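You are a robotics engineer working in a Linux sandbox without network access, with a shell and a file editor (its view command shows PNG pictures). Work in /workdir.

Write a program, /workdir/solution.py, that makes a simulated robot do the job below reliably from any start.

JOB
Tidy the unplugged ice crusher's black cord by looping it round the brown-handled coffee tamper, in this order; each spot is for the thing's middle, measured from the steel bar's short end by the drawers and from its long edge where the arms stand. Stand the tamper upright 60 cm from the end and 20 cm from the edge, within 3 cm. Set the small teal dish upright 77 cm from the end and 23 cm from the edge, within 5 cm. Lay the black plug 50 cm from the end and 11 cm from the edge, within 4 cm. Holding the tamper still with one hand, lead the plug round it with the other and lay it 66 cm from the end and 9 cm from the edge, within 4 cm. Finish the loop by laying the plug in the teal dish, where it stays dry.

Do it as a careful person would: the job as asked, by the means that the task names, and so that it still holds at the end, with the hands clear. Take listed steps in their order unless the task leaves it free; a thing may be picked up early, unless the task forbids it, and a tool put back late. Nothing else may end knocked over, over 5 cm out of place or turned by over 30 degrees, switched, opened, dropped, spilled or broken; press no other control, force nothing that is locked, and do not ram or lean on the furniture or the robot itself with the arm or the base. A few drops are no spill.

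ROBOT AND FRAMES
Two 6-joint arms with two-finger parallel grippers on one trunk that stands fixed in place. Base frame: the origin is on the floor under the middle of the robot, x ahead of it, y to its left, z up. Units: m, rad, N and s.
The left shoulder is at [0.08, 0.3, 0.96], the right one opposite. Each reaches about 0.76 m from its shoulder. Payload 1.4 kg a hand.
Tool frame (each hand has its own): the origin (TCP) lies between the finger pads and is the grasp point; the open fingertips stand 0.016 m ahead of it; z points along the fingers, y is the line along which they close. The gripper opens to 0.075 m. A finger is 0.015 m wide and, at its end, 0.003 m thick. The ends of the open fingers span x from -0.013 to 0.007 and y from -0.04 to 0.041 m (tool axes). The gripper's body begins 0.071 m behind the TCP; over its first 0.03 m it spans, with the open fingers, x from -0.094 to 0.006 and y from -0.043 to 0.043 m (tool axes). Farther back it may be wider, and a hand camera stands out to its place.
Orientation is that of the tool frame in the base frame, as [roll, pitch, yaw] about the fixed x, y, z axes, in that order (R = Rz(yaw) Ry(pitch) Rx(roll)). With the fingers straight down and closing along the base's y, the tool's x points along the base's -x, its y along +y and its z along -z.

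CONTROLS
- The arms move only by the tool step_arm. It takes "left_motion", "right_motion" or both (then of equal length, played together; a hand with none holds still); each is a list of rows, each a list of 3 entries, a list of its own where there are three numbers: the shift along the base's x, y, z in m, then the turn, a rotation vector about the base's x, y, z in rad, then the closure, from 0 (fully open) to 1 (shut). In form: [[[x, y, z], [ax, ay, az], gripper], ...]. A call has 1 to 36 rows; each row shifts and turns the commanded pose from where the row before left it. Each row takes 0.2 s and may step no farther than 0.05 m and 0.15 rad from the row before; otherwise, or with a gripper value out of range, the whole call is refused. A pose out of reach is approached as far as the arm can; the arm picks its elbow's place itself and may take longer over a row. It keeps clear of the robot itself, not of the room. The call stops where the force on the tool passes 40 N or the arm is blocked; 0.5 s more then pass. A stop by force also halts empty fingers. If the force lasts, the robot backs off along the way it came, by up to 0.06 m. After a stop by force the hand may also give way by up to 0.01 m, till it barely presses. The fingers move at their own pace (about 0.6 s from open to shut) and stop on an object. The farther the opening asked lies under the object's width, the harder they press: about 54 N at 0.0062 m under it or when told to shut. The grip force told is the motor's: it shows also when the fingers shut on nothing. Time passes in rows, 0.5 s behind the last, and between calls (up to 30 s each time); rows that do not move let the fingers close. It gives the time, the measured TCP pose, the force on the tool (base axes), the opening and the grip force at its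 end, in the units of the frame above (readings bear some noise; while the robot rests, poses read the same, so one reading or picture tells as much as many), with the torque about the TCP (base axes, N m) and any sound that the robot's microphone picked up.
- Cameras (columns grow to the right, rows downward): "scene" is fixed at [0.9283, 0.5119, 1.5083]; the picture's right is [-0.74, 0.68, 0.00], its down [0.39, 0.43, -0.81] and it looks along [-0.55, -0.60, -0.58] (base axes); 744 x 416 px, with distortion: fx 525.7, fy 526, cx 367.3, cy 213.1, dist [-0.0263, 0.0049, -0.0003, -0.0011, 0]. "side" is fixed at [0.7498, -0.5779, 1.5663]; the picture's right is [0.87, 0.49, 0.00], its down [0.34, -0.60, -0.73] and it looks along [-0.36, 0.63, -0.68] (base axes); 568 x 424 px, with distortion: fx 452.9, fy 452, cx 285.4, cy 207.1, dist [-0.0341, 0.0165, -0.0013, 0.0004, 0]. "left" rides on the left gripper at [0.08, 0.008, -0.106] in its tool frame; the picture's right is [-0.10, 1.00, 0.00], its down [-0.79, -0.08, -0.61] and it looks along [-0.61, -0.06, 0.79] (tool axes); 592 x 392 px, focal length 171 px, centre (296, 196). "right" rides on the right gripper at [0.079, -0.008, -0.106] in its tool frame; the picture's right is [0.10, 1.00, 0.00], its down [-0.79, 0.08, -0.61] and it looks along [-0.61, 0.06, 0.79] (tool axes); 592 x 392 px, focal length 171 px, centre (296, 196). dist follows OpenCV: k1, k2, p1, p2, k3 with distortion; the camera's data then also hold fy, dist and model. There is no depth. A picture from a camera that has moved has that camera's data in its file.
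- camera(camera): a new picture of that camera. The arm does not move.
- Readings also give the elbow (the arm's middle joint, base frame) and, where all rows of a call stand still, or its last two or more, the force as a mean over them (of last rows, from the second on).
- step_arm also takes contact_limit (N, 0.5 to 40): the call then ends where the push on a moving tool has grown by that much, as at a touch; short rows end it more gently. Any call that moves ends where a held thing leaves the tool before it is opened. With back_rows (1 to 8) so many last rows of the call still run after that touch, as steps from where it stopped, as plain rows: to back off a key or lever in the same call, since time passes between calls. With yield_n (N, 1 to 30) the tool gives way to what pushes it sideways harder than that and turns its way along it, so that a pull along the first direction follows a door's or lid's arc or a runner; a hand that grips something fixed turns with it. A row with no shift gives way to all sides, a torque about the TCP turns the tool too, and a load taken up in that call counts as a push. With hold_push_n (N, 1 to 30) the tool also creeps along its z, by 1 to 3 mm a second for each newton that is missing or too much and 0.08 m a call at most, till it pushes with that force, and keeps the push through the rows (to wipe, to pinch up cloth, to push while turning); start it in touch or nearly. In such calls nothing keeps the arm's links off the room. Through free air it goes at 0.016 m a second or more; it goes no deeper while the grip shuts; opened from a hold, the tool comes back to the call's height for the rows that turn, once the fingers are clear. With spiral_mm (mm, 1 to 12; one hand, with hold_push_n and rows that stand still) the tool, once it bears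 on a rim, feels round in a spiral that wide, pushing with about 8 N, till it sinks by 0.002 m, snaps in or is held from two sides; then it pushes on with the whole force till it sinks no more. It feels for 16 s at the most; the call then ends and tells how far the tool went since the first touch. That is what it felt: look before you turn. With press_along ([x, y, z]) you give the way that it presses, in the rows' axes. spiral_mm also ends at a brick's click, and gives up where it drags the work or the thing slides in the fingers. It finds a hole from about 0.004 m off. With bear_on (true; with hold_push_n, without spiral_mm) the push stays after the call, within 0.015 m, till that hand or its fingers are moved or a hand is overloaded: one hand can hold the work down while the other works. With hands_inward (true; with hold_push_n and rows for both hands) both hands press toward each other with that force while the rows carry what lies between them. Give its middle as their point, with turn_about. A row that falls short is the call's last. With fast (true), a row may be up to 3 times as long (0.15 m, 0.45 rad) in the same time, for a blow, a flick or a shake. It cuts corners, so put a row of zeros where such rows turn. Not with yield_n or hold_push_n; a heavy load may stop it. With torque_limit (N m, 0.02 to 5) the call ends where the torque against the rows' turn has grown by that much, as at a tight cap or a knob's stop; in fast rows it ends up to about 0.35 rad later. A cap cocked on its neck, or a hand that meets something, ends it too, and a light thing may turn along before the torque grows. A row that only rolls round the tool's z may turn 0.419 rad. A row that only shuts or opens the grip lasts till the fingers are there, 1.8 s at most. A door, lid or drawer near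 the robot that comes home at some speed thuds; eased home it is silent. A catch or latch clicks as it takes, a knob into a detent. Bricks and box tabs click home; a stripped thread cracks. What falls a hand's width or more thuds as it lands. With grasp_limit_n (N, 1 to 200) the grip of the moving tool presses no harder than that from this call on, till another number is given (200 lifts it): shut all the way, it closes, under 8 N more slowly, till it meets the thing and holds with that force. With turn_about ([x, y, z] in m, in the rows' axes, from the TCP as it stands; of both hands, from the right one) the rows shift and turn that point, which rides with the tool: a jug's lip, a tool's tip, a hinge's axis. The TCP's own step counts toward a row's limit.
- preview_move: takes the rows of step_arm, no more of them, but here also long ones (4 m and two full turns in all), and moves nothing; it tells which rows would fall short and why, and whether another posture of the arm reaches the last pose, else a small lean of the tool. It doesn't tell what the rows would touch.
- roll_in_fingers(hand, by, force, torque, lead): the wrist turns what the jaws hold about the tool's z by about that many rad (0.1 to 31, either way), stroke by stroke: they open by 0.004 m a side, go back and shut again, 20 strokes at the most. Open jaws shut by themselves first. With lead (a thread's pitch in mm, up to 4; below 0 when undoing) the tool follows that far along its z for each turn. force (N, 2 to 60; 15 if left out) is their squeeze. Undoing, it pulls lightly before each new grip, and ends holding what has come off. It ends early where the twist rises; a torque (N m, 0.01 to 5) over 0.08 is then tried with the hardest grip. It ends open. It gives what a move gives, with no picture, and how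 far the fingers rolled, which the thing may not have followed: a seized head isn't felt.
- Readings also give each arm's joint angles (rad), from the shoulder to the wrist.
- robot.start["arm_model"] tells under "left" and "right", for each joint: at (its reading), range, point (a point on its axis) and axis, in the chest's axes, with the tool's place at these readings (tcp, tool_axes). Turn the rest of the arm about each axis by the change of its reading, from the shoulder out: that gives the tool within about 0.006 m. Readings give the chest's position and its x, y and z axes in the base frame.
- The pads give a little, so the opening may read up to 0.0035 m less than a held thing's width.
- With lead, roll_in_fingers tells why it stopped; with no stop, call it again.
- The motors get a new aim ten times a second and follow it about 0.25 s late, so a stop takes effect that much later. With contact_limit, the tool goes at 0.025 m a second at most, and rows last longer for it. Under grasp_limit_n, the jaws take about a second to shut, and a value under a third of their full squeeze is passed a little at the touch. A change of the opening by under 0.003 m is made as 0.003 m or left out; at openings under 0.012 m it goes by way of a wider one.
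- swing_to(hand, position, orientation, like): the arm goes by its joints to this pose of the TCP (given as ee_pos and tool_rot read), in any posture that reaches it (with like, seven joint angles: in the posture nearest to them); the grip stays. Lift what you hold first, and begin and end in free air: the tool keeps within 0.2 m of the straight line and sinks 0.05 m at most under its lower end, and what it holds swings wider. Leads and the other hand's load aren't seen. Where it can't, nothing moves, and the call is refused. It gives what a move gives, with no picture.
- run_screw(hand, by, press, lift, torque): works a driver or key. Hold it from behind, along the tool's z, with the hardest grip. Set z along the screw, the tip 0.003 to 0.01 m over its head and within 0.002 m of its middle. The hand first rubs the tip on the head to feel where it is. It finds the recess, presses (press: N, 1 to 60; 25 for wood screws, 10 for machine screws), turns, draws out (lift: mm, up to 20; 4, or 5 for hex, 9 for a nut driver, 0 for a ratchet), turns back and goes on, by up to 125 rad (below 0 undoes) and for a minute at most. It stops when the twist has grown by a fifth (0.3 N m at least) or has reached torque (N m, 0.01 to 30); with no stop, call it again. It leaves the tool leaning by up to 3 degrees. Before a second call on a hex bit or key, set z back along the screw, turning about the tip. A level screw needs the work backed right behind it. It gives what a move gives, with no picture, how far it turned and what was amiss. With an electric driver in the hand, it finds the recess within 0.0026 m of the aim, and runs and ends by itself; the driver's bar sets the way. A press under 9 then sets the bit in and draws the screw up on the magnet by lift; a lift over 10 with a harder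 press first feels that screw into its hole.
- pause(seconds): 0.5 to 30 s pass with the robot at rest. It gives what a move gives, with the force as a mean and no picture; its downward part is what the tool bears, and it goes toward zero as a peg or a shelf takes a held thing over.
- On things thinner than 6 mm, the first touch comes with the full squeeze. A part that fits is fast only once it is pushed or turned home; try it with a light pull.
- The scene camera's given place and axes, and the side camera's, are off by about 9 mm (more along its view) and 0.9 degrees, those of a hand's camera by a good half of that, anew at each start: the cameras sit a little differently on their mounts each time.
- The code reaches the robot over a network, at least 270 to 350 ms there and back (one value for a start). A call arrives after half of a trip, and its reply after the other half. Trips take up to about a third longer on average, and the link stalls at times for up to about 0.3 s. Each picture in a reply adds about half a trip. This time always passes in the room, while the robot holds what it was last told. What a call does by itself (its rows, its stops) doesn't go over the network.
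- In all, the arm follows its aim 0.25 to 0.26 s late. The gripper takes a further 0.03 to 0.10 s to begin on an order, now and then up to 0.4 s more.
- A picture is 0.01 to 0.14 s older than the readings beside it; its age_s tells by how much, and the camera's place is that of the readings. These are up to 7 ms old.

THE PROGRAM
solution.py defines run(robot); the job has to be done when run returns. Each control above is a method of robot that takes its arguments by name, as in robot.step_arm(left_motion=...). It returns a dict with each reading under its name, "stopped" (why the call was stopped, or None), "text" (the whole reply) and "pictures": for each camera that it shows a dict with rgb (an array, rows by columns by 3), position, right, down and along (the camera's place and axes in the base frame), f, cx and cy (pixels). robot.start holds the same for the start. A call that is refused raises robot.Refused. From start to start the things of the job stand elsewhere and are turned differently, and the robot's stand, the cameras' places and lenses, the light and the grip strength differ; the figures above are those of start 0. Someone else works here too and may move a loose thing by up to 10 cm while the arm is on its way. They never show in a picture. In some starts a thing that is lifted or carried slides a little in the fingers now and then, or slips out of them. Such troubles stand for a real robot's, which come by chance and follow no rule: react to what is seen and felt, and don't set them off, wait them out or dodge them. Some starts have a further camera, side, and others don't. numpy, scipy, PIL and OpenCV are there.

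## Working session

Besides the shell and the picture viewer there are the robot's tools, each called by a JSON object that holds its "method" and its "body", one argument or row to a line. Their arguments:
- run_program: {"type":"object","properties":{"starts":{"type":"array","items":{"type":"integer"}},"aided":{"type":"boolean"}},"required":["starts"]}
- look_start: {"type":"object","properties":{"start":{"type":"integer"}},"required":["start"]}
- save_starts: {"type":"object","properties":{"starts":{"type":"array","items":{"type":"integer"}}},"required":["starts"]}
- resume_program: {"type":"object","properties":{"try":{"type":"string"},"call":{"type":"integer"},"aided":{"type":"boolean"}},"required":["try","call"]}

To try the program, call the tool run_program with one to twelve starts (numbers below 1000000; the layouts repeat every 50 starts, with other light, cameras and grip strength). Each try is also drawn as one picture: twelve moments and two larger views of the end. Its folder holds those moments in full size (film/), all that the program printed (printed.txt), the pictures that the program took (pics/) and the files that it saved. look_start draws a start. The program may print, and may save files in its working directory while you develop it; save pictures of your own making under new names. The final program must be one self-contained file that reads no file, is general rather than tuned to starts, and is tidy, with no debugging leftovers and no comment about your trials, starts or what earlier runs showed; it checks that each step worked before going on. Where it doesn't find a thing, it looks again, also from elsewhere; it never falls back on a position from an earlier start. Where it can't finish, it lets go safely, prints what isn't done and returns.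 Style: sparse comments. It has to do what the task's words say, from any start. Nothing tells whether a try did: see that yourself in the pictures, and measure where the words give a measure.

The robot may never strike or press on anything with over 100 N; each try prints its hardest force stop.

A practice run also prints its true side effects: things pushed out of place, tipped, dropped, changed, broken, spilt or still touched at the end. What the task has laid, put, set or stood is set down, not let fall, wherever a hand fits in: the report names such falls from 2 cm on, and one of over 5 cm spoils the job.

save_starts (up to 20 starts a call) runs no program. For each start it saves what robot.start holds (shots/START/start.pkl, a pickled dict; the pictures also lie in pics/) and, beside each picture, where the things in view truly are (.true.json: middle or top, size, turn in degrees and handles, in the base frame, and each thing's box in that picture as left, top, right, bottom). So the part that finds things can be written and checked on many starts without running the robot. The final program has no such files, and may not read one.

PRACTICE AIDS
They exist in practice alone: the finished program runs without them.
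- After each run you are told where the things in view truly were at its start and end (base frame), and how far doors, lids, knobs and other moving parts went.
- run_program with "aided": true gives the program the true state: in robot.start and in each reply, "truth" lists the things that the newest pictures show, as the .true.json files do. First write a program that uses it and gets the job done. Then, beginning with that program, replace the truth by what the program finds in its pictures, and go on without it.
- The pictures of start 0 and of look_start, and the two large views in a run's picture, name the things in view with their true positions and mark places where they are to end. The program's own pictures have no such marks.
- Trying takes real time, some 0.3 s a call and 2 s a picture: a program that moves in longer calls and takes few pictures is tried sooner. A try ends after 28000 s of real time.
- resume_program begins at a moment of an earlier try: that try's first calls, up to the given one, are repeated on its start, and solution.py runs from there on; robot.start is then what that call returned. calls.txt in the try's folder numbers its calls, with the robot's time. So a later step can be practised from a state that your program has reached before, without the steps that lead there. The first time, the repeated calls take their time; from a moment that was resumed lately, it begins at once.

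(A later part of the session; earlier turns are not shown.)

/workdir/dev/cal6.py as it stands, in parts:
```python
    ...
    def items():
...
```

{"method": "run_program", "body": {
  "starts": [484,485,486,487,488,489,490,491,492,493,494,495]
}}

```text
start 484: the program ran to its end; ended at 498 s after 244 calls; force stops 0; side effects: none; picture: runs/066_start484/film.png
truly, at the start (base frame, m): coffee tamper middle [0.474, -0.038, 0.944], turned -155.0 degrees; steel bar top top [0.73, 0.45, 0.9], turned -90.0 degrees; olive dish middle [0.563, 0.309, 0.918], turned -43.0 degrees; ice crusher plug middle [0.504, -0.317, 0.921], turned 139.0 degrees; copper jigger middle [0.45, -0.4, 0.943], turned 90.0 degrees; ice crusher cord middle [0.575, -0.155, 0.914]; spoon drawer middle [0.573, -0.4, 0.722], slid to 0.0 (shut 0.0, open 0.46); juice carton middle [0.462, 0.328, 0.596], turned -89.0 degrees; juice carton middle [0.465, 0.238, 0.596], turned -92.0 degrees; ice maker flap middle [0.341, 0.665, 0.671], turned to -0.0 degrees (shut 0.0, open 95.0); juice cupboard door middle [0.36, 0.139, 0.474], turned to 0.0 degrees (shut 0.0, open 105.0)
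truly, at the end (base frame, m): coffee tamper middle [0.554, -0.091, 0.944], turned -156.0 degrees; steel bar top top [0.73, 0.45, 0.9], turned -90.0 degrees; olive dish middle [0.588, 0.094, 0.918], turned -40.0 degrees; ice crusher plug middle [0.577, 0.091, 0.924], turned -45.0 degrees; copper jigger middle [0.45, -0.4, 0.943], turned 90.0 degrees; ice crusher cord middle [0.561, -0.079, 0.935]; teaspoon middle [0.442, -0.275, 0.692], turned -78.0 degrees
truly, parts that move: spoon drawer slides from 0 (shut) to 460 (open) mm: 0 at the start, 0 to 0 on the way, 0 at the end; ice maker flap turns from 0 (shut) to 95 (open) degrees: -0 at the start, -0 to -0 on the way, -0 at the end; juice cupboard door turns from 0 (shut) to 105 (open) degrees: 0 at the start, 0 to 0 on the way, 0 at the end; ice crusher hopper drawer slides from 0 (shut) to 170 (open) mm: 0 at the start, 0 to 0 on the way, 0 at the end; napkin drawer slides from 0 (shut) to 460 (open) mm: 0 at the start, 0 to 0 on the way, 0 at the end
Done: stand the tamper; the tamper is 60.1 cm from the end and 20.0 cm from the edge
Done: set the dish; the dish is 78.1 cm from the end and 22.5 cm from the edge
Done: lay the plug on its first spot; the plug is 49.4 cm from the end and 11.9 cm from the edge
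Done: lead it round the tamper; the plug is 65.9 cm from the end and 9.2 cm from the edge
Done: finish the loop; the dish is 78.4 cm from the end and 22.7 cm from the edge

start 485: the program ran to its end; ended at 476 s after 230 calls; force stops 0; side effects: none; picture: runs/066_start485/film.png
truly, at the start (base frame, m): coffee tamper middle [0.431, -0.036, 0.944], turned 80.0 degrees; steel bar top top [0.73, 0.45, 0.9], turned -90.0 degrees; olive dish middle [0.469, 0.173, 0.918], turned 156.0 degrees; ice crusher plug middle [0.557, -0.306, 0.921], turned 144.0 degrees; copper jigger middle [0.45, -0.4, 0.943], turned 90.0 degrees; spoon drawer middle [0.573, -0.4, 0.722], slid to 0.0 (shut 0.0, open 0.46); juice carton middle [0.462, 0.328, 0.596], turned -89.0 degrees; ice crusher cord middle [0.602, -0.146, 0.915]; juice carton middle [0.465, 0.238, 0.596], turned -92.0 degrees; ice maker flap middle [0.341, 0.665, 0.671], turned to -0.0 degrees (shut 0.0, open 95.0); juice cupboard door middle [0.36, 0.139, 0.474], turned to 0.0 degrees (shut 0.0, open 105.0)
truly, at the end (base frame, m): coffee tamper middle [0.555, -0.085, 0.944], turned 80.0 degrees; steel bar top top [0.73, 0.45, 0.9], turned -90.0 degrees; olive dish middle [0.583, 0.092, 0.918], turned 161.0 degrees; ice crusher plug middle [0.59, 0.082, 0.938], turned 144.0 degrees; copper jigger middle [0.45, -0.4, 0.943], turned 90.0 degrees; ice crusher cord middle [0.557, -0.075, 0.939]; teaspoon middle [0.442, -0.275, 0.692], turned -78.0 degrees
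truly, parts that move: spoon drawer slides from 0 (shut) to 460 (open) mm: 0 at the start, 0 to 0 on the way, 0 at the end; ice maker flap turns from 0 (shut) to 95 (open) degrees: -0 at the start, -0 to -0 on the way, -0 at the end; juice cupboard door turns from 0 (shut) to 105 (open) degrees: 0 at the start, 0 to 0 on the way, 0 at the end; ice crusher hopper drawer slides from 0 (shut) to 170 (open) mm: 0 at the start, 0 to 0 on the way, 0 at the end; napkin drawer slides from 0 (shut) to 460 (open) mm: 0 at the start, 0 to 0 on the way, 0 at the end
Done: stand the tamper; the tamper is 60.3 cm from the end and 20.1 cm from the edge
Done: set the dish; the dish is 78.1 cm from the end and 22.5 cm from the edge
Done: lay the plug on its first spot; the plug is 49.7 cm from the end and 11.3 cm from the edge
Done: lead it round the tamper; the plug is 67.0 cm from the end and 8.3 cm from the edge
Done: finish the loop; the dish is 78.1 cm from the end and 22.4 cm from the edge

start 486: the program ran to its end; ended at 448 s after 228 calls; force stops 0; side effects: none; picture: runs/066_start486/film.png
truly, at the start (base frame, m): coffee tamper middle [0.508, 0.076, 0.944], turned -104.0 degrees; steel bar top top [0.78, 0.4, 0.9], turned -90.0 degrees; olive dish middle [0.502, 0.247, 0.918], turned -50.0 degrees; ice crusher plug middle [0.691, -0.306, 0.921], turned -135.0 degrees; copper jigger middle [0.5, -0.45, 0.943], turned 90.0 degrees; ice crusher cord middle [0.636, -0.182, 0.916]; spoon drawer middle [0.623, -0.45, 0.722], slid to 0.0 (shut 0.0, open 0.46); ice maker flap middle [0.391, 0.615, 0.671], turned to -0.0 degrees (shut 0.0, open 95.0)
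truly, at the end (base frame, m): coffee tamper middle [0.61, -0.147, 0.944], turned -129.0 degrees; steel bar top top [0.78, 0.4, 0.9], turned -90.0 degrees; olive dish middle [0.637, 0.039, 0.918], turned -39.0 degrees; ice crusher plug middle [0.632, 0.035, 0.926], turned -4.0 degrees; copper jigger middle [0.5, -0.45, 0.943], turned 90.0 degrees; ice crusher cord middle [0.613, -0.136, 0.929]; lid middle [0.512, 0.278, 0.711], turned -89.0 degrees
truly, parts that move: spoon drawer slides from 0 (shut) to 460 (open) mm: 0 at the start, 0 to 0 on the way, 0 at the end; ice maker flap turns from 0 (shut) to 95 (open) degrees: -0 at the start, -0 to -0 on the way, -0 at the end; ice crusher hopper drawer slides from 0 (shut) to 170 (open) mm: 0 at the start, 0 to 0 on the way, 0 at the end; ice crusher switch turns from 0 (shut) to 44 (open) degrees: -0 at the start, -0 to -0 on the way, -0 at the end
Done: stand the tamper; the tamper is 59.2 cm from the end and 20.3 cm from the edge
Done: set the dish; the dish is 77.7 cm from the end and 22.7 cm from the edge
Done: lay the plug on its first spot; the plug is 49.8 cm from the end and 10.4 cm from the edge
Done: lead it round the tamper; the plug is 65.4 cm from the end and 7.3 cm from the edge
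Done: finish the loop; the dish is 77.7 cm from the end and 22.9 cm from the edge

start 487: the program ran to its end; ended at 458 s after 226 calls; force stops 0; side effects: none; picture: runs/066_start487/film.png
truly, at the start (base frame, m): coffee tamper middle [0.477, -0.039, 0.944], turned 54.0 degrees; steel bar top top [0.78, 0.4, 0.9], turned -90.0 degrees; olive dish middle [0.525, 0.213, 0.918], turned 60.0 degrees; ice crusher plug middle [0.534, -0.363, 0.921], turned 109.0 degrees; copper jigger middle [0.5, -0.45, 0.943], turned 90.0 degrees; spoon drawer middle [0.623, -0.45, 0.722], slid to 0.0 (shut 0.0, open 0.46); ice crusher cord middle [0.693, -0.319, 0.915]; ice maker flap middle [0.391, 0.615, 0.671], turned to -0.0 degrees (shut 0.0, open 95.0)
truly, at the end (base frame, m): coffee tamper middle [0.611, -0.145, 0.944], turned 21.0 degrees; steel bar top top [0.78, 0.4, 0.9], turned -90.0 degrees; olive dish middle [0.636, 0.038, 0.918], turned 55.0 degrees; ice crusher plug middle [0.635, 0.032, 0.925], turned 0.0 degrees; copper jigger middle [0.5, -0.45, 0.943], turned 90.0 degrees; ice crusher cord middle [0.617, -0.141, 0.916]; lid middle [0.512, 0.278, 0.711], turned -89.0 degrees
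truly, parts that move: spoon drawer slides from 0 (shut) to 460 (open) mm: 0 at the start, 0 to 0 on the way, 0 at the end; ice maker flap turns from 0 (shut) to 95 (open) degrees: -0 at the start, -0 to -0 on the way, -0 at the end; ice crusher hopper drawer slides from 0 (shut) to 170 (open) mm: 0 at the start, 0 to 0 on the way, 0 at the end
Done: stand the tamper; the tamper is 59.6 cm from the end and 20.5 cm from the edge
Done: set the dish; the dish is 77.7 cm from the end and 22.7 cm from the edge
Done: lay the plug on its first spot; the plug is 49.4 cm from the end and 11.4 cm from the edge
Done: lead it round the tamper; the plug is 66.5 cm from the end and 9.0 cm from the edge
Done: finish the loop; the dish is 77.8 cm from the end and 22.6 cm from the edge

start 488: the program ran to its end; ended at 483 s after 237 calls; force stops 0; side effects: none; picture: runs/066_start488/film.png
truly, at the start (base frame, m): coffee tamper middle [0.416, 0.098, 0.944], turned -14.0 degrees; steel bar top top [0.73, 0.5, 0.9], turned -90.0 degrees; olive dish middle [0.528, 0.262, 0.918], turned -55.0 degrees; ice crusher plug middle [0.56, -0.137, 0.921], turned 123.0 degrees; copper jigger middle [0.45, -0.35, 0.943], turned 90.0 degrees; spoon drawer middle [0.573, -0.35, 0.722], slid to 0.0 (shut 0.0, open 0.46); juice carton middle [0.465, 0.288, 0.596], turned -92.0 degrees; juice carton middle [0.462, 0.378, 0.596], turned -89.0 degrees; juice carton middle [0.462, 0.171, 0.596], turned -93.0 degrees; ice crusher cord middle [0.632, -0.033, 0.914]; juice cupboard door middle [0.36, 0.189, 0.474], turned to 0.0 degrees (shut 0.0, open 105.0)
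truly, at the end (base frame, m): coffee tamper middle [0.563, -0.037, 0.944], turned -20.0 degrees; steel bar top top [0.73, 0.5, 0.9], turned -90.0 degrees; olive dish middle [0.585, 0.137, 0.918], turned -65.0 degrees; ice crusher plug middle [0.58, 0.147, 0.924], turned -44.0 degrees; copper jigger middle [0.45, -0.35, 0.943], turned 90.0 degrees; ice crusher cord middle [0.561, -0.033, 0.932]
truly, parts that move: spoon drawer slides from 0 (shut) to 460 (open) mm: 0 at the start, 0 to 0 on the way, 0 at the end; juice cupboard door turns from 0 (shut) to 105 (open) degrees: 0 at the start, 0 to 0 on the way, 0 at the end; ice crusher hopper drawer slides from 0 (shut) to 170 (open) mm: 0 at the start, 0 to 0 on the way, 0 at the end; ice crusher switch turns from 0 (shut) to 44 (open) degrees: -0 at the start, -0 to -0 on the way, -0 at the end; napkin drawer slides from 0 (shut) to 460 (open) mm: 0 at the start, 0 to 0 on the way, 0 at the end
Done: stand the tamper; the tamper is 59.8 cm from the end and 20.5 cm from the edge
Done: set the dish; the dish is 77.4 cm from the end and 23.0 cm from the edge
Done: lay the plug on its first spot; the plug is 50.3 cm from the end and 12.5 cm from the edge
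Done: lead it round the tamper; the plug is 66.3 cm from the end and 7.8 cm from the edge
Done: finish the loop; the dish is 77.7 cm from the end and 22.6 cm from the edge

start 489: the program ran to its end; ended at 1047 s after 452 calls; force stops 0; side effects: olive dish broken; olive dish was dropped, not set down; olive dish was let fall 6099 cm into its place; picture: runs/066_start489/film.png
truly, at the start (base frame, m): coffee tamper middle [0.478, -0.123, 0.944], turned 162.0 degrees; steel bar top top [0.78, 0.4, 0.9], turned -90.0 degrees; olive dish middle [0.544, 0.148, 0.918], turned -107.0 degrees; ice crusher plug middle [0.526, -0.353, 0.921], turned -176.0 degrees; copper jigger middle [0.5, -0.45, 0.943], turned 90.0 degrees; ice crusher cord middle [0.591, -0.19, 0.914]; spoon drawer middle [0.623, -0.45, 0.722], slid to 0.0 (shut 0.0, open 0.46); ice maker flap middle [0.391, 0.615, 0.671], turned to -0.0 degrees (shut 0.0, open 95.0)
truly, at the end (base frame, m): coffee tamper middle [0.613, -0.146, 0.944], turned 121.0 degrees; steel bar top top [0.78, 0.4, 0.9], turned -90.0 degrees; olive dish middle [-4.308, 666.385, -59.993], turned -176.0 degrees; ice crusher plug middle [0.477, -0.154, 0.921], turned 155.0 degrees; copper jigger middle [0.5, -0.45, 0.943], turned 90.0 degrees; ice crusher cord middle [0.57, -0.247, 0.947]; lid middle [0.512, 0.278, 0.711], turned -89.0 degrees
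truly, parts that move: spoon drawer slides from 0 (shut) to 460 (open) mm: 0 at the start, 0 to 0 on the way, 0 at the end; ice maker flap turns from 0 (shut) to 95 (open) degrees: -0 at the start, -0 to -0 on the way, -0 at the end; ice crusher hopper drawer slides from 0 (shut) to 170 (open) mm: 0 at the start, 0 to 0 on the way, 0 at the end; ice crusher switch turns from 0 (shut) to 44 (open) degrees: -0 at the start, -0 to -0 on the way, -0 at the end
Done: stand the tamper; the tamper is 59.4 cm from the end and 20.8 cm from the edge
Stopped: the dish is not to be seen where it can be taken
Stopped: the dish was not found
Stopped: the dish was not found
Stopped: the dish was not found
Stopped: the dish was not found
Not done: set the dish; lay the plug on its first spot; lead it round the tamper; finish the loop

start 490: the program ran to its end; ended at 466 s after 228 calls; force stops 0; side effects: none; picture: runs/066_start490/film.png
truly, at the start (base frame, m): coffee tamper middle [0.455, -0.053, 0.944], turned -26.0 degrees; steel bar top top [0.73, 0.45, 0.9], turned -90.0 degrees; olive dish middle [0.554, 0.17, 0.918], turned -143.0 degrees; ice crusher plug middle [0.472, -0.33, 0.921], turned 140.0 degrees; copper jigger middle [0.45, -0.4, 0.943], turned 90.0 degrees; ice crusher cord middle [0.552, -0.167, 0.915]; spoon drawer middle [0.573, -0.4, 0.722], slid to 0.0 (shut 0.0, open 0.46); juice carton middle [0.462, 0.328, 0.596], turned -89.0 degrees; juice carton middle [0.465, 0.238, 0.596], turned -92.0 degrees; juice carton middle [0.462, 0.121, 0.596], turned -93.0 degrees; ice maker flap middle [0.341, 0.665, 0.671], turned to -0.0 degrees (shut 0.0, open 95.0); juice cupboard door middle [0.36, 0.139, 0.474], turned to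 0.0 degrees (shut 0.0, open 105.0)
truly, at the end (base frame, m): coffee tamper middle [0.557, -0.09, 0.944], turned -27.0 degrees; steel bar top top [0.73, 0.45, 0.9], turned -90.0 degrees; olive dish middle [0.573, 0.08, 0.918], turned -151.0 degrees; ice crusher plug middle [0.569, 0.073, 0.927], turned -42.0 degrees; copper jigger middle [0.45, -0.4, 0.943], turned 90.0 degrees; ice crusher cord middle [0.547, -0.082, 0.921]; teaspoon middle [0.442, -0.275, 0.692], turned -78.0 degrees
truly, parts that move: spoon drawer slides from 0 (shut) to 460 (open) mm: 0 at the start, 0 to 0 on the way, 0 at the end; ice maker flap turns from 0 (shut) to 95 (open) degrees: -0 at the start, -0 to -0 on the way, -0 at the end; juice cupboard door turns from 0 (shut) to 105 (open) degrees: 0 at the start, 0 to 0 on the way, 0 at the end; ice crusher hopper drawer slides from 0 (shut) to 170 (open) mm: 0 at the start, 0 to 0 on the way, 0 at the end; ice crusher switch turns from 0 (shut) to 44 (open) degrees: -0 at the start, -0 to -0 on the way, -0 at the end
Done: stand the tamper; the tamper is 59.8 cm from the end and 20.6 cm from the edge
Done: set the dish; the dish is 77.3 cm from the end and 22.2 cm from the edge
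Done: lay the plug on its first spot; the plug is 49.5 cm from the end and 10.4 cm from the edge
Done: lead it round the tamper; the plug is 65.0 cm from the end and 7.8 cm from the edge
Done: finish the loop; the dish is 77.1 cm from the end and 21.8 cm from the edge

start 491: the program ran to its end; ended at 485 s after 232 calls; force stops 0; side effects: none; picture: runs/066_start491/film.png
truly, at the start (base frame, m): coffee tamper middle [0.494, 0.091, 0.944], turned 85.0 degrees; steel bar top top [0.78, 0.4, 0.9], turned -90.0 degrees; olive dish middle [0.547, 0.253, 0.918], turned 129.0 degrees; ice crusher plug middle [0.562, -0.31, 0.921], turned -171.0 degrees; copper jigger middle [0.5, -0.45, 0.943], turned 90.0 degrees; ice crusher cord middle [0.609, -0.163, 0.916]; spoon drawer middle [0.623, -0.45, 0.722], slid to 0.0 (shut 0.0, open 0.46); ice maker flap middle [0.391, 0.615, 0.671], turned to -0.0 degrees (shut 0.0, open 95.0)
truly, at the end (base frame, m): coffee tamper middle [0.61, -0.141, 0.944], turned 68.0 degrees; steel bar top top [0.78, 0.4, 0.9], turned -90.0 degrees; olive dish middle [0.639, 0.036, 0.918], turned 117.0 degrees; ice crusher plug middle [0.631, 0.033, 0.925], turned -65.0 degrees; copper jigger middle [0.5, -0.45, 0.943], turned 90.0 degrees; ice crusher cord middle [0.605, -0.131, 0.925]; lid middle [0.512, 0.278, 0.711], turned -89.0 degrees
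truly, parts that move: spoon drawer slides from 0 (shut) to 460 (open) mm: 0 at the start, 0 to 0 on the way, 0 at the end; ice maker flap turns from 0 (shut) to 95 (open) degrees: -0 at the start, -0 to -0 on the way, -0 at the end; ice crusher hopper drawer slides from 0 (shut) to 170 (open) mm: 0 at the start, 0 to 0 on the way, 0 at the end
Done: stand the tamper; the tamper is 59.8 cm from the end and 20.5 cm from the edge
Done: set the dish; the dish is 78.1 cm from the end and 23.2 cm from the edge
Done: lay the plug on its first spot; the plug is 51.0 cm from the end and 9.1 cm from the edge
Done: lead it round the tamper; the plug is 67.5 cm from the end and 8.8 cm from the edge
Done: finish the loop; the dish is 77.6 cm from the end and 23.1 cm from the edge

start 492: the program ran to its end; ended at 688 s after 283 calls; force stops 0; side effects: none; picture: runs/066_start492/film.png
truly, at the start (base frame, m): coffee tamper middle [0.473, 0.023, 0.944], turned -47.0 degrees; steel bar top top [0.73, 0.5, 0.9], turned -90.0 degrees; olive dish middle [0.604, 0.247, 0.918], turned 84.0 degrees; ice crusher plug middle [0.51, -0.287, 0.921], turned 75.0 degrees; copper jigger middle [0.45, -0.35, 0.943], turned 90.0 degrees; lid middle [0.465, 0.288, 0.711], turned -92.0 degrees; spoon drawer middle [0.573, -0.35, 0.722], slid to 0.0 (shut 0.0, open 0.46); juice carton middle [0.465, 0.288, 0.596], turned -92.0 degrees; juice carton middle [0.462, 0.378, 0.596], turned -89.0 degrees; juice carton middle [0.462, 0.171, 0.596], turned -93.0 degrees; ice crusher cord middle [0.663, -0.237, 0.916]; juice cupboard door middle [0.36, 0.189, 0.474], turned to 0.0 degrees (shut 0.0, open 105.0)
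truly, at the end (base frame, m): coffee tamper middle [0.562, -0.04, 0.944], turned -46.0 degrees; steel bar top top [0.73, 0.5, 0.9], turned -90.0 degrees; olive dish middle [0.586, 0.134, 0.918], turned 77.0 degrees; ice crusher plug middle [0.582, 0.128, 0.925], turned -26.0 degrees; copper jigger middle [0.45, -0.35, 0.943], turned 90.0 degrees; ice crusher cord middle [0.558, -0.046, 0.92]; teaspoon middle [0.442, -0.225, 0.692], turned -78.0 degrees
truly, parts that move: spoon drawer slides from 0 (shut) to 460 (open) mm: 0 at the start, 0 to 0 on the way, 0 at the end; juice cupboard door turns from 0 (shut) to 105 (open) degrees: 0 at the start, 0 to 0 on the way, 0 at the end; ice crusher hopper drawer slides from 0 (shut) to 170 (open) mm: 0 at the start, 0 to 0 on the way, 0 at the end; napkin drawer slides from 0 (shut) to 460 (open) mm: 0 at the start, 0 to 0 on the way, 0 at the end
Done: stand the tamper; the tamper is 59.9 cm from the end and 20.8 cm from the edge
Done: set the dish; the dish is 78.0 cm from the end and 22.8 cm from the edge
Done: lay the plug on its first spot; the plug is 49.9 cm from the end and 11.8 cm from the edge
Done: lead it round the tamper; the plug is 66.7 cm from the end and 9.2 cm from the edge
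Done: finish the loop; the dish is 77.8 cm from the end and 23.4 cm from the edge

start 493: the program ran to its end; ended at 469 s after 230 calls; force stops 0; side effects: none; picture: runs/066_start493/film.png
truly, at the start (base frame, m): coffee tamper middle [0.413, -0.03, 0.944], turned -6.0 degrees; steel bar top top [0.73, 0.45, 0.9], turned -90.0 degrees; olive dish middle [0.467, 0.172, 0.918], turned -150.0 degrees; ice crusher plug middle [0.56, -0.258, 0.921], turned -32.0 degrees; copper jigger middle [0.45, -0.4, 0.943], turned 90.0 degrees; ice crusher cord middle [0.612, -0.282, 0.909]; spoon drawer middle [0.573, -0.4, 0.722], slid to 0.0 (shut 0.0, open 0.46); juice carton middle [0.462, 0.328, 0.596], turned -89.0 degrees; juice carton middle [0.465, 0.238, 0.596], turned -92.0 degrees; juice carton middle [0.462, 0.121, 0.596], turned -93.0 degrees; ice maker flap middle [0.341, 0.665, 0.671], turned to -0.0 degrees (shut 0.0, open 95.0); juice cupboard door middle [0.36, 0.139, 0.474], turned to 0.0 degrees (shut 0.0, open 105.0)
truly, at the end (base frame, m): coffee tamper middle [0.56, -0.098, 0.944], turned -8.0 degrees; steel bar top top [0.73, 0.45, 0.9], turned -90.0 degrees; olive dish middle [0.587, 0.086, 0.918], turned -145.0 degrees; ice crusher plug middle [0.593, 0.082, 0.926], turned -34.0 degrees; copper jigger middle [0.45, -0.4, 0.943], turned 90.0 degrees; ice crusher cord middle [0.556, -0.082, 0.925]; teaspoon middle [0.442, -0.275, 0.692], turned -78.0 degrees
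truly, parts that move: spoon drawer slides from 0 (shut) to 460 (open) mm: 0 at the start, 0 to 0 on the way, 0 at the end; ice maker flap turns from 0 (shut) to 95 (open) degrees: -0 at the start, -0 to -0 on the way, -0 at the end; juice cupboard door turns from 0 (shut) to 105 (open) degrees: 0 at the start, 0 to 0 on the way, 0 at the end; ice crusher hopper drawer slides from 0 (shut) to 170 (open) mm: 0 at the start, 0 to 0 on the way, 0 at the end; ice crusher switch turns from 0 (shut) to 44 (open) degrees: -0 at the start, -0 to -0 on the way, -0 at the end
Done: stand the tamper; the tamper is 59.2 cm from the end and 20.5 cm from the edge
Done: set the dish; the dish is 77.7 cm from the end and 22.8 cm from the edge
Done: lay the plug on its first spot; the plug is 49.0 cm from the end and 11.8 cm from the edge
Done: lead it round the tamper; the plug is 66.2 cm from the end and 8.6 cm from the edge
Done: finish the loop; the dish is 77.8 cm from the end and 22.8 cm from the edge

start 494: the program ran to its end; ended at 472 s after 226 calls; force stops 0; side effects: none; picture: runs/066_start494/film.png
truly, at the start (base frame, m): coffee tamper middle [0.453, -0.032, 0.944], turned -45.0 degrees; steel bar top top [0.78, 0.4, 0.9], turned -90.0 degrees; olive dish middle [0.584, 0.235, 0.918], turned 33.0 degrees; ice crusher plug middle [0.674, -0.237, 0.92], turned -86.0 degrees; copper jigger middle [0.5, -0.45, 0.943], turned 90.0 degrees; juice carton middle [0.512, 0.278, 0.596], turned -89.0 degrees; ice crusher cord middle [0.633, -0.155, 0.911]; juice carton middle [0.515, 0.188, 0.596], turned -92.0 degrees; spoon drawer middle [0.623, -0.45, 0.722], slid to 0.0 (shut 0.0, open 0.46); ice maker flap middle [0.391, 0.615, 0.671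], turned to -0.0 degrees (shut 0.0, open 95.0); juice carton middle [0.512, 0.071, 0.596], turned -93.0 degrees
truly, at the end (base frame, m): coffee tamper middle [0.608, -0.146, 0.944], turned -61.0 degrees; steel bar top top [0.78, 0.4, 0.9], turned -90.0 degrees; olive dish middle [0.63, 0.039, 0.918], turned 43.0 degrees; ice crusher plug middle [0.622, 0.04, 0.924], turned -41.0 degrees; copper jigger middle [0.5, -0.45, 0.943], turned 90.0 degrees; ice crusher cord middle [0.608, -0.133, 0.934]; lid middle [0.512, 0.278, 0.711], turned -89.0 degrees
truly, parts that move: spoon drawer slides from 0 (shut) to 460 (open) mm: 0 at the start, 0 to 0 on the way, 0 at the end; ice maker flap turns from 0 (shut) to 95 (open) degrees: -0 at the start, -0 to -0 on the way, -0 at the end; ice crusher hopper drawer slides from 0 (shut) to 170 (open) mm: 0 at the start, 0 to 0 on the way, 0 at the end; ice crusher switch turns from 0 (shut) to 44 (open) degrees: -0 at the start, -0 to -0 on the way, -0 at the end
Done: stand the tamper; the tamper is 59.8 cm from the end and 20.5 cm from the edge
Done: set the dish; the dish is 78.3 cm from the end and 23.2 cm from the edge
Done: lay the plug on its first spot; the plug is 50.0 cm from the end and 9.0 cm from the edge
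Done: lead it round the tamper; the plug is 65.6 cm from the end and 6.9 cm from the edge
Done: finish the loop; the dish is 78.4 cm from the end and 22.7 cm from the edge

start 495: the program ran to its end; ended at 1066 s after 468 calls; force stops 0; side effects: none; picture: runs/066_start495/film.png
truly, at the start (base frame, m): coffee tamper middle [0.511, 0.079, 0.944], turned 90.0 degrees; steel bar top top [0.83, 0.45, 0.9], turned -90.0 degrees; olive dish middle [0.664, 0.219, 0.918], turned 102.0 degrees; ice crusher plug middle [0.776, -0.278, 0.921], turned 164.0 degrees; copper jigger middle [0.55, -0.4, 0.943], turned 90.0 degrees; spoon drawer middle [0.673, -0.4, 0.722], slid to 0.0 (shut 0.0, open 0.46); ice crusher cord middle [0.726, -0.15, 0.913]; juice carton middle [0.562, 0.121, 0.596], turned -93.0 degrees; ice maker flap middle [0.441, 0.665, 0.671], turned to -0.0 degrees (shut 0.0, open 95.0); juice cupboard door middle [0.46, 0.139, 0.474], turned to 0.0 degrees (shut 0.0, open 105.0)
truly, at the end (base frame, m): coffee tamper middle [0.658, -0.09, 0.944], turned 82.0 degrees; steel bar top top [0.83, 0.45, 0.9], turned -90.0 degrees; olive dish middle [0.69, 0.082, 0.918], turned 76.0 degrees; ice crusher plug middle [0.682, 0.078, 0.925], turned -48.0 degrees; copper jigger middle [0.55, -0.4, 0.943], turned 90.0 degrees
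truly, parts that move: spoon drawer slides from 0 (shut) to 460 (open) mm: 0 at the start, 0 to 0 on the way, 0 at the end; ice maker flap turns from 0 (shut) to 95 (open) degrees: -0 at the start, -0 to -0 on the way, -0 at the end; juice cupboard door turns from 0 (shut) to 105 (open) degrees: 0 at the start, 0 to 0 on the way, 0 at the end; ice crusher hopper drawer slides from 0 (shut) to 170 (open) mm: 0 at the start, 0 to 0 on the way, 0 at the end; napkin drawer slides from 0 (shut) to 460 (open) mm: 0 at the start, 0 to 0 on the way, 0 at the end
Stopped: the cord could not be unwound
Done: stand the tamper; the tamper is 59.9 cm from the end and 20.5 cm from the edge
Done: set the dish; the dish is 77.0 cm from the end and 22.8 cm from the edge
Done: lay the plug on its first spot; the plug is 49.5 cm from the end and 12.6 cm from the edge
Done: lead it round the tamper; the plug is 65.1 cm from the end and 8.9 cm from the edge
Done: finish the loop; the dish is 77.1 cm from the end and 23.2 cm from the edge
```

```bash
cd /workdir && python3 - <<'EOF'
import numpy as np
D={484:((.73,.45),(.554,-.091),(.588,.094),(.577,.091,.924)),485:((.73,.45),(.555,-.085),(.583,.092),(.59,.082,.938)),
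486:((.78,.4),(.61,-.147),(.637,.039),(.632,.035,.926)),487:((.78,.4),(.611,-.145),(.636,.038),(.635,.032,.925)),
488:((.73,.5),(.563,-.037),(.585,.137),(.58,.147,.924)),490:((.73,.45),(.557,-.09),(.573,.08),(.569,.073,.927)),
491:((.78,.4),(.61,-.141),(.639,.036),(.631,.033,.925)),492:((.73,.5),(.562,-.04),(.586,.134),(.582,.128,.925)),
493:((.73,.45),(.56,-.098),(.587,.086),(.593,.082,.926)),494:((.78,.4),(.608,-.146),(.63,.039),(.622,.04,.924)),
495:((.83,.45),(.658,-.09),(.69,.082),(.682,.078,.925))}
for k,(b,t,d,p) in D.items():
    o=np.array(b)+(-.375,-1.143)
    print(k,'tamper err',round(1000*np.linalg.norm(np.array(t)-o-(.2,.6))),'dish err',round(1000*np.linalg.norm(np.array(d)-o-(.23,.77))),'plug-dish',round(1000*np.linalg.norm(np.array(p[:2])-d)),p[2])
EOF
python3 dev/ends.py '066_start*'; cp view/m.png view/ends066.png; python3 dev/seq.py 066_start489 170 330 1 0.16 0.84 0.2; sed -n 95,160p runs/066_start489/calls.txt | tr '\n' ';'
```

```text
484 tamper err 2 dish err 17 plug-dish 11 0.924
485 tamper err 8 dish err 15 plug-dish 12 0.938
486 tamper err 6 dish err 12 plug-dish 6 0.926
487 tamper err 6 dish err 11 plug-dish 6 0.925
488 tamper err 10 dish err 10 plug-dish 11 0.924
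490 tamper err 4 dish err 12 plug-dish 8 0.927
491 tamper err 5 dish err 10 plug-dish 9 0.925
492 tamper err 8 dish err 7 plug-dish 7 0.925
493 tamper err 7 dish err 9 plug-dish 7 0.926
494 tamper err 4 dish err 13 plug-dish 8 0.924
495 tamper err 4 dish err 7 plug-dish 9 0.925
109 109
95 198.3 s step_arm;96 199.7 s step_arm;97 201.0 s step_arm;98 202.6 s step_arm;99 203.7 s step_arm;100 205.3 s step_arm;101 207.3 s step_arm;102 209.2 s step_arm;103 212.4 s step_arm;104 212.7 s camera;105 219.1 s step_arm;106 219.4 s camera;107 225.5 s step_arm;108 226.1 s camera;109 233.7 s step_arm;110 234.0 s camera;111 242.5 s step_arm;112 242.8 s camera;113 254.9 s step_arm;114 255.3 s camera;115 266.4 s step_arm;116 266.7 s camera;117 276.9 s step_arm;118 277.2 s camera;119 284.2 s step_arm;120 286.6 s step_arm;121 286.9 s camera;122 288.9 s step_arm;123 289.2 s camera;124 299.3 s step_arm;125 304.7 s step_arm;126 305.1 s camera;127 308.6 s step_arm;128 310.3 s step_arm;129 311.7 s step_arm;130 313.5 s step_arm;131 314.7 s step_arm;132 316.7 s step_arm;133 318.6 s step_arm;134 320.4 s step_arm;135 322.3 s step_arm;136 323.6 s step_arm;137 324.6 s step_arm;138 326.0 s step_arm;139 327.1 s step_arm;140 329.2 s step_arm;141 331.2 s step_arm;142 333.0 s step_arm;143 333.2 s camera;144 339.3 s step_arm;145 339.6 s camera;146 342.1 s step_arm;147 342.4 s camera;148 350.0 s step_arm;149 354.4 s step_arm;150 354.7 s camera;151 357.0 s step_arm;152 358.7 s step_arm;153 360.3 s step_arm;154 362.0 s step_arm;155 366.2 s step_arm;156 368.1 s step_arm;157 370.0 s step_arm;158 372.3 s step_arm;159 374.1 s step_arm;160 376.0 s step_arm;
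```

View /workdir/view/ends066.png

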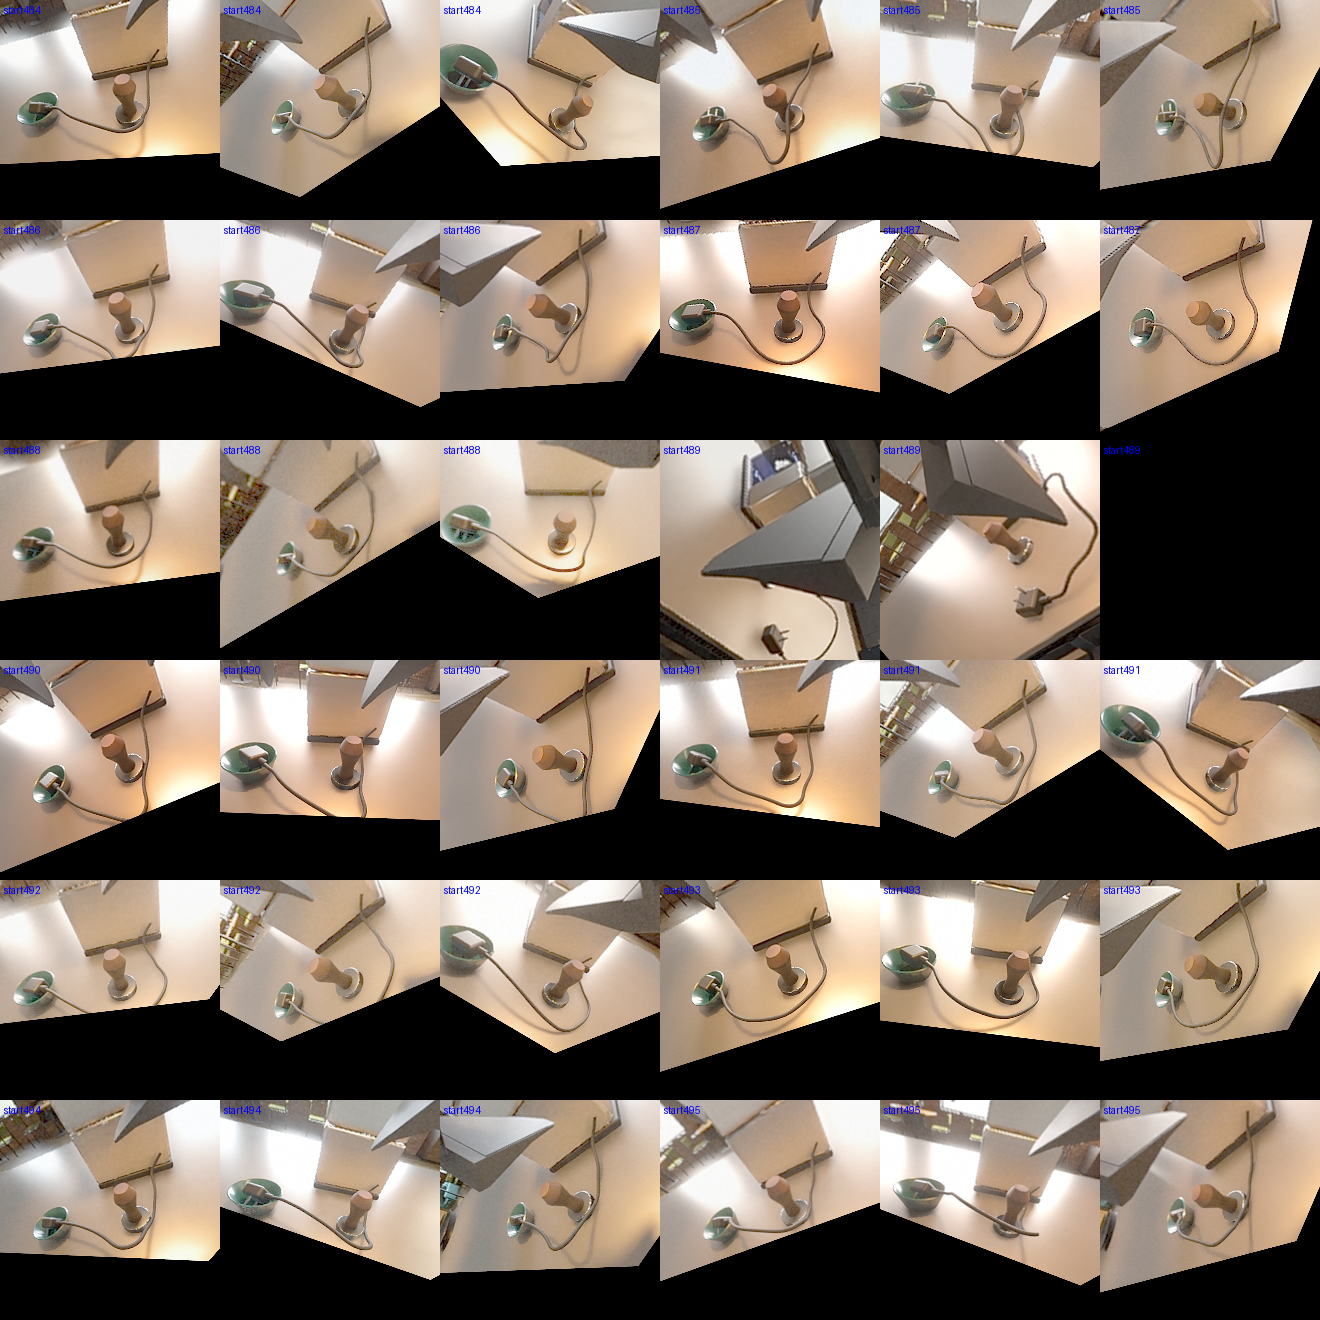

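View /workdir/view/m.png

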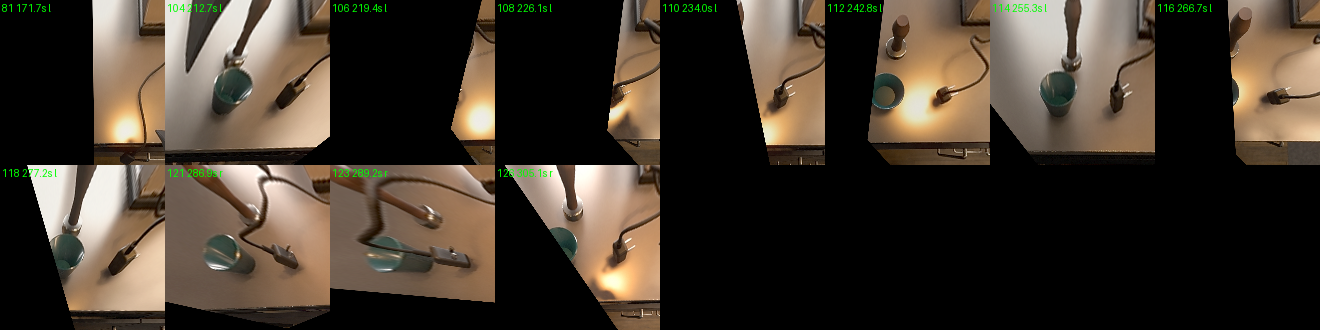

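View /workdir/runs/066_start489/film.png

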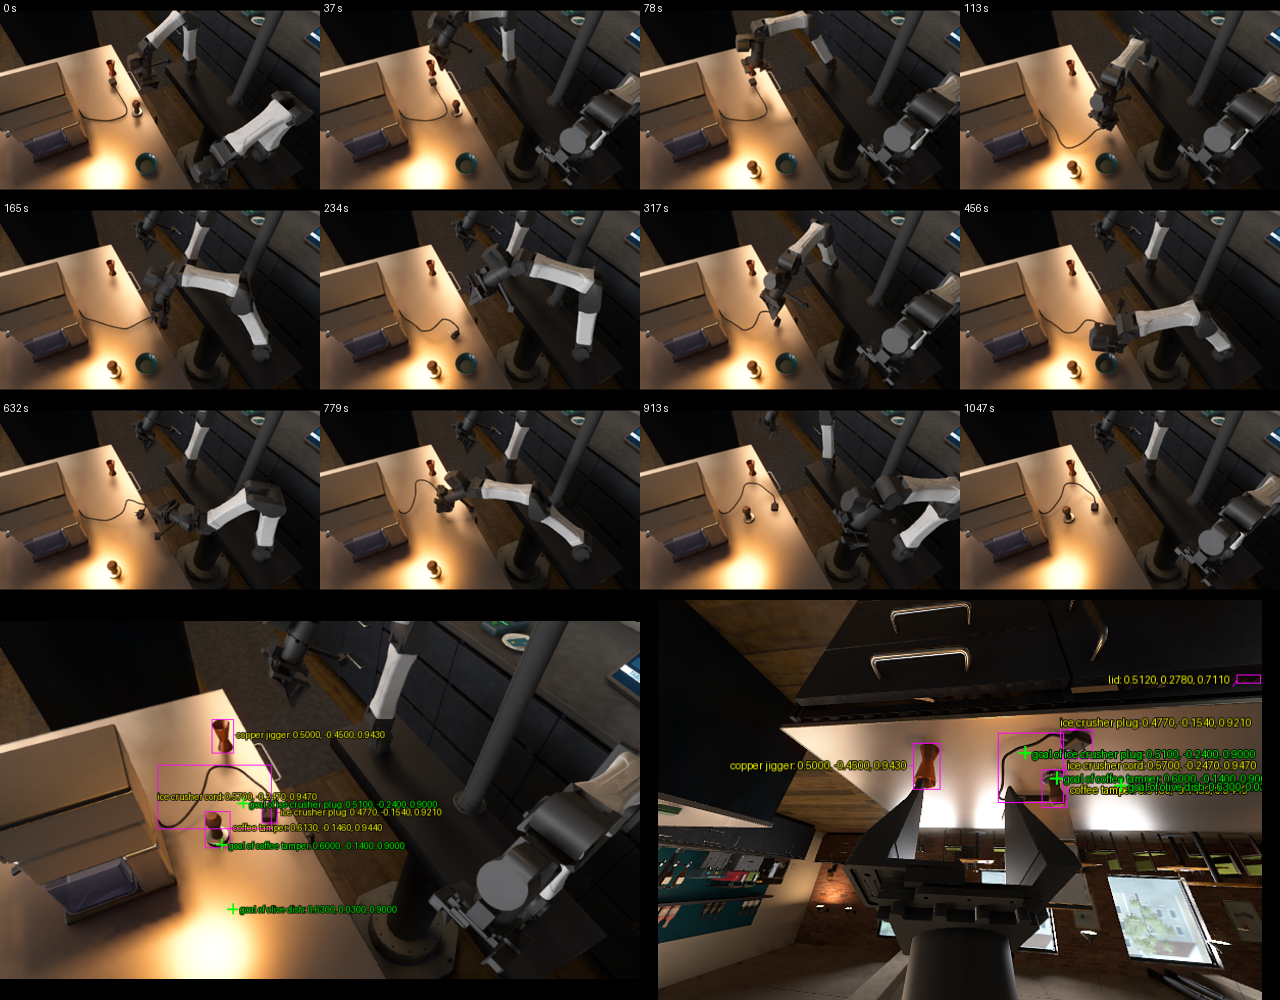

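```bash
cd /workdir && python3 dev/seq.py 066_start489 330 640 1 0.14 0.76 0.26; awk '$2>425 && $2<560' runs/066_start489/calls.txt | sed 's/step_arm/m/;s/camera/CAM/' | tr '\n' ';'; sed -n '/def park_tamper/,/def hand_over/p' src/g_job.py | head -60
```

```text
109 109
178 425.5 s m;179 430.7 s m;180 431.1 s CAM;181 438.2 s m;182 438.6 s CAM;183 447.2 s m;184 447.6 s CAM;185 455.8 s m;186 456.1 s CAM;187 459.1 s m;188 460.8 s m;189 462.3 s m;190 464.3 s m;191 469.2 s m;192 471.0 s m;193 472.8 s m;194 474.7 s m;195 476.5 s m;196 478.4 s m;197 480.2 s m;198 482.0 s m;199 483.9 s m;200 485.8 s m;201 486.9 s m;202 488.3 s m;203 489.6 s m;204 491.2 s m;205 493.1 s m;206 494.8 s m;207 495.1 s CAM;208 501.6 s m;209 501.9 s CAM;210 508.9 s m;211 509.3 s CAM;212 516.2 s m;213 516.6 s CAM;214 525.6 s m;215 527.4 s m;216 529.1 s m;217 530.5 s m;218 532.1 s m;219 533.3 s m;220 535.2 s m;221 537.0 s m;222 539.1 s m;223 541.2 s m;224 543.0 s m;225 544.2 s m;226 545.4 s m;227 546.8 s m;228 548.8 s m;229 550.9 s m;230 553.2 s m;231 553.6 s CAM;232 557.5 s m;233 557.8 s CAM;    def park_tamper(self):
        world, tamper = self.world, self.things["tamper"]
        places = world.spot((0, 0)) + grid(np.arange(0.08, 0.3, 0.02), np.arange(0.8, 1.1, 0.02), [0])
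        cost = (apart(places, tamper.at) + 0.5 * apart(places, world.spot(TAMPER_SPOT))
                + 5 * np.maximum(0.13 - apart(places, self.things["dish"].at), 0)
                + 5 * np.maximum(0.19 - apart(places, world.spot(HANDOVER)), 0)
                + 5 * np.maximum(0.26 - apart(places, world.spot(TAMPER_SPOT)), 0)
                + 3 * np.maximum(apart(places, self.left.base) - 0.6, 0))
        for _ in range(4):
            if apart(self.things["tamper"].at, places[cost.argmin()]) > 0.04:
                self.shift("tamper", places[cost.argmin()])
        self.home(self.left)

    def drawing(self, arm, plug):
        """Plans how to pinch the cord short of the plug and draw the plug out by it."""
        cord, moves = self.world.cord, []
        for bite in range(LINKS - 4, 10, -3) if cord is not None else ():
            tail = replace(plug, name="cord", twist=winding(cord[:bite + 1]), bite=bite)
            wish = np.clip(0, *np.degrees(tail.twist) + [-150, 60])
            move = self.leading(arm, [((0.07, 0.52), 0.02, wish, 0.3)], [((0.12, 0.48), 0.02, wish, 0.3)])(tail)
            if move:
                move.cost += 30 + 0.6 * (LINKS - bite) + 22 * self.stalls
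                move.p[0, 2] -= 0.007 * (cord[bite, 2] < TOP + 0.012)
                NOTE("bite", bite, move.cost)  #DEV
                moves.append(move)
        return cheapest(moves)

    def unwinding(self, arm):
        """A planner that pulls the cord out, turns the plug against its curl and lays it between the arms."""
        def planner(plug):
            twist, (depth, along) = np.degrees(plug.twist), self.world.measures(plug.at)
            most, wish = (max(twist - 230, -60), max(twist - 170, 0 if twist > 40 else -30)) if twist > -30 else (max(twist, -30),) * 2
            if along > 0.58:
                ways = [[(-0.08, 0.66 if arm is self.left else 0.58)] * 2, [(-0.06, 0.7)] * 2]
            elif twist > 40:
                start = [(0.14, 0.41)] * int(depth > 0.2 and twist > 200)
                ways = [start + [(0.02, 0.47), (-0.1, 0.52), (-0.1, 0.56)], start + [(0.03, 0.52), (-0.07, 0.62), (-0.08, 0.68)]]
            else:
                ways = [[(0.04, 0.6)]]
            ways = [[(place, 0.025, most, 0.3) for place in way] + [(HANDOVER, 0.022, wish, 0.8)] for way in ways]
            return cheapest([self.leading(arm, *ways)(replace(plug, kink=0.04 * min(self.stalls, 2))), self.drawing(arm, plug)])
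        return planner

    def stretching(self, plug):
        """Plans how the left hand pulls the cord out and gives it back, while the right one's fingertips press a bight into it."""
        anchor, rest, best = self.world.anchor, [(REST, 0.015, -60, 0.6)], (0.012, None)
        for direction in np.radians([163, 156, 149]):
            way = [(self.world.measures(anchor + (CORD + RELIEF) * heading(direction)), 0.02, -45, 1), ((0.13, 0.61), 0.02, -70, 0.6)]
            move = self.leading(self.left, way + [((0.16, 0.57), 0.02, -70, 0.2)] + rest, way + rest,
                                [way[0], ((0.08, 0.6), 0.02, -70, 0.6)] + rest)(plug)
            if move is None:
                continue
            taut, bent = move.marks[2:4]
            index = np.r_[taut, taut, taut:bent + 1, bent]
            ends = (move.track + RELIEF * heading(plug.twist + move.spins))[index]
            span, near, far = apart(ends, anchor), 0.21, np.linspace(0.19, 0.18, len(index))
            angle = np.arccos(np.clip((near ** 2 + span ** 2 - far ** 2) / (2 * near * span), -1, 1))
            tips = anchor + near * heading(bearing(ends - anchor) + angle)
            tips[:2] = anchor + near * heading(bearing(ends[0] - anchor) - 0.35)
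            tips[-1] += 0.05 * unit(unit(anchor - tips[-1]) + unit(ends[-1] - tips[-1]))
```

View /workdir/view/m.png

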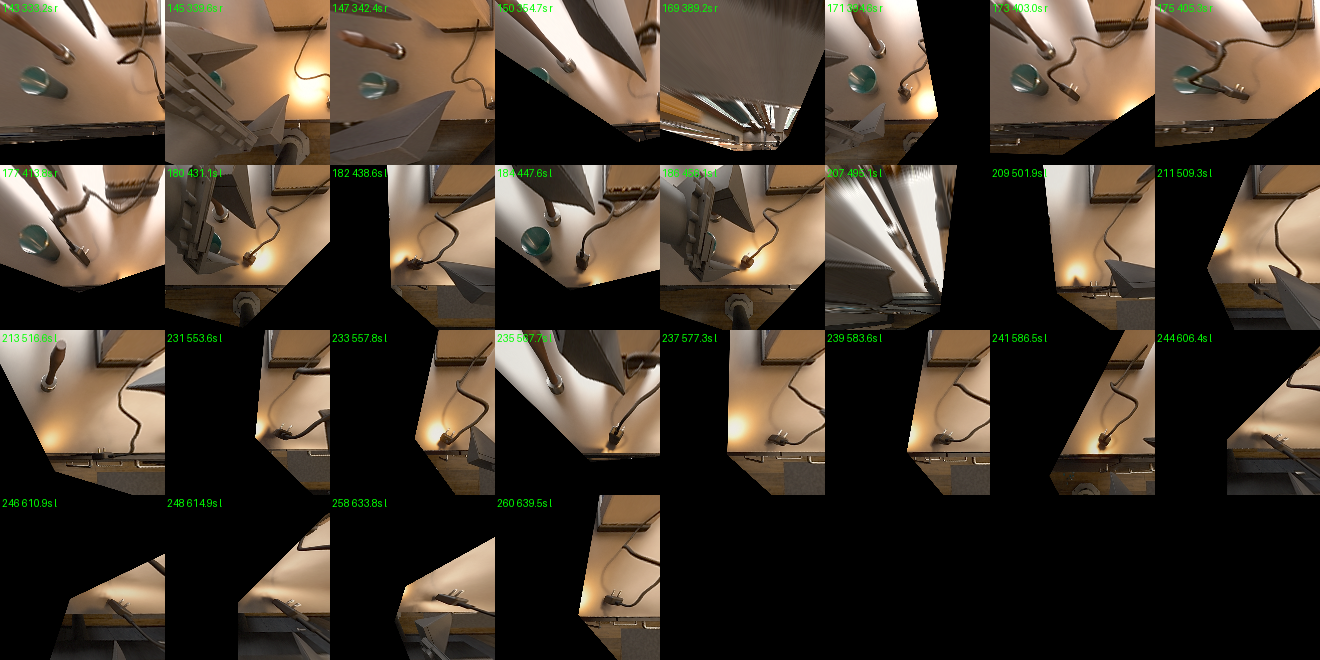

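{"method": "save_starts", "body": {
  "starts": [489]
}}

```text
shots/489: start.pkl, pics/000_scene.true.json, pics/000_right.true.json, pics/000_left.true.json, pics/000_side.true.json
```

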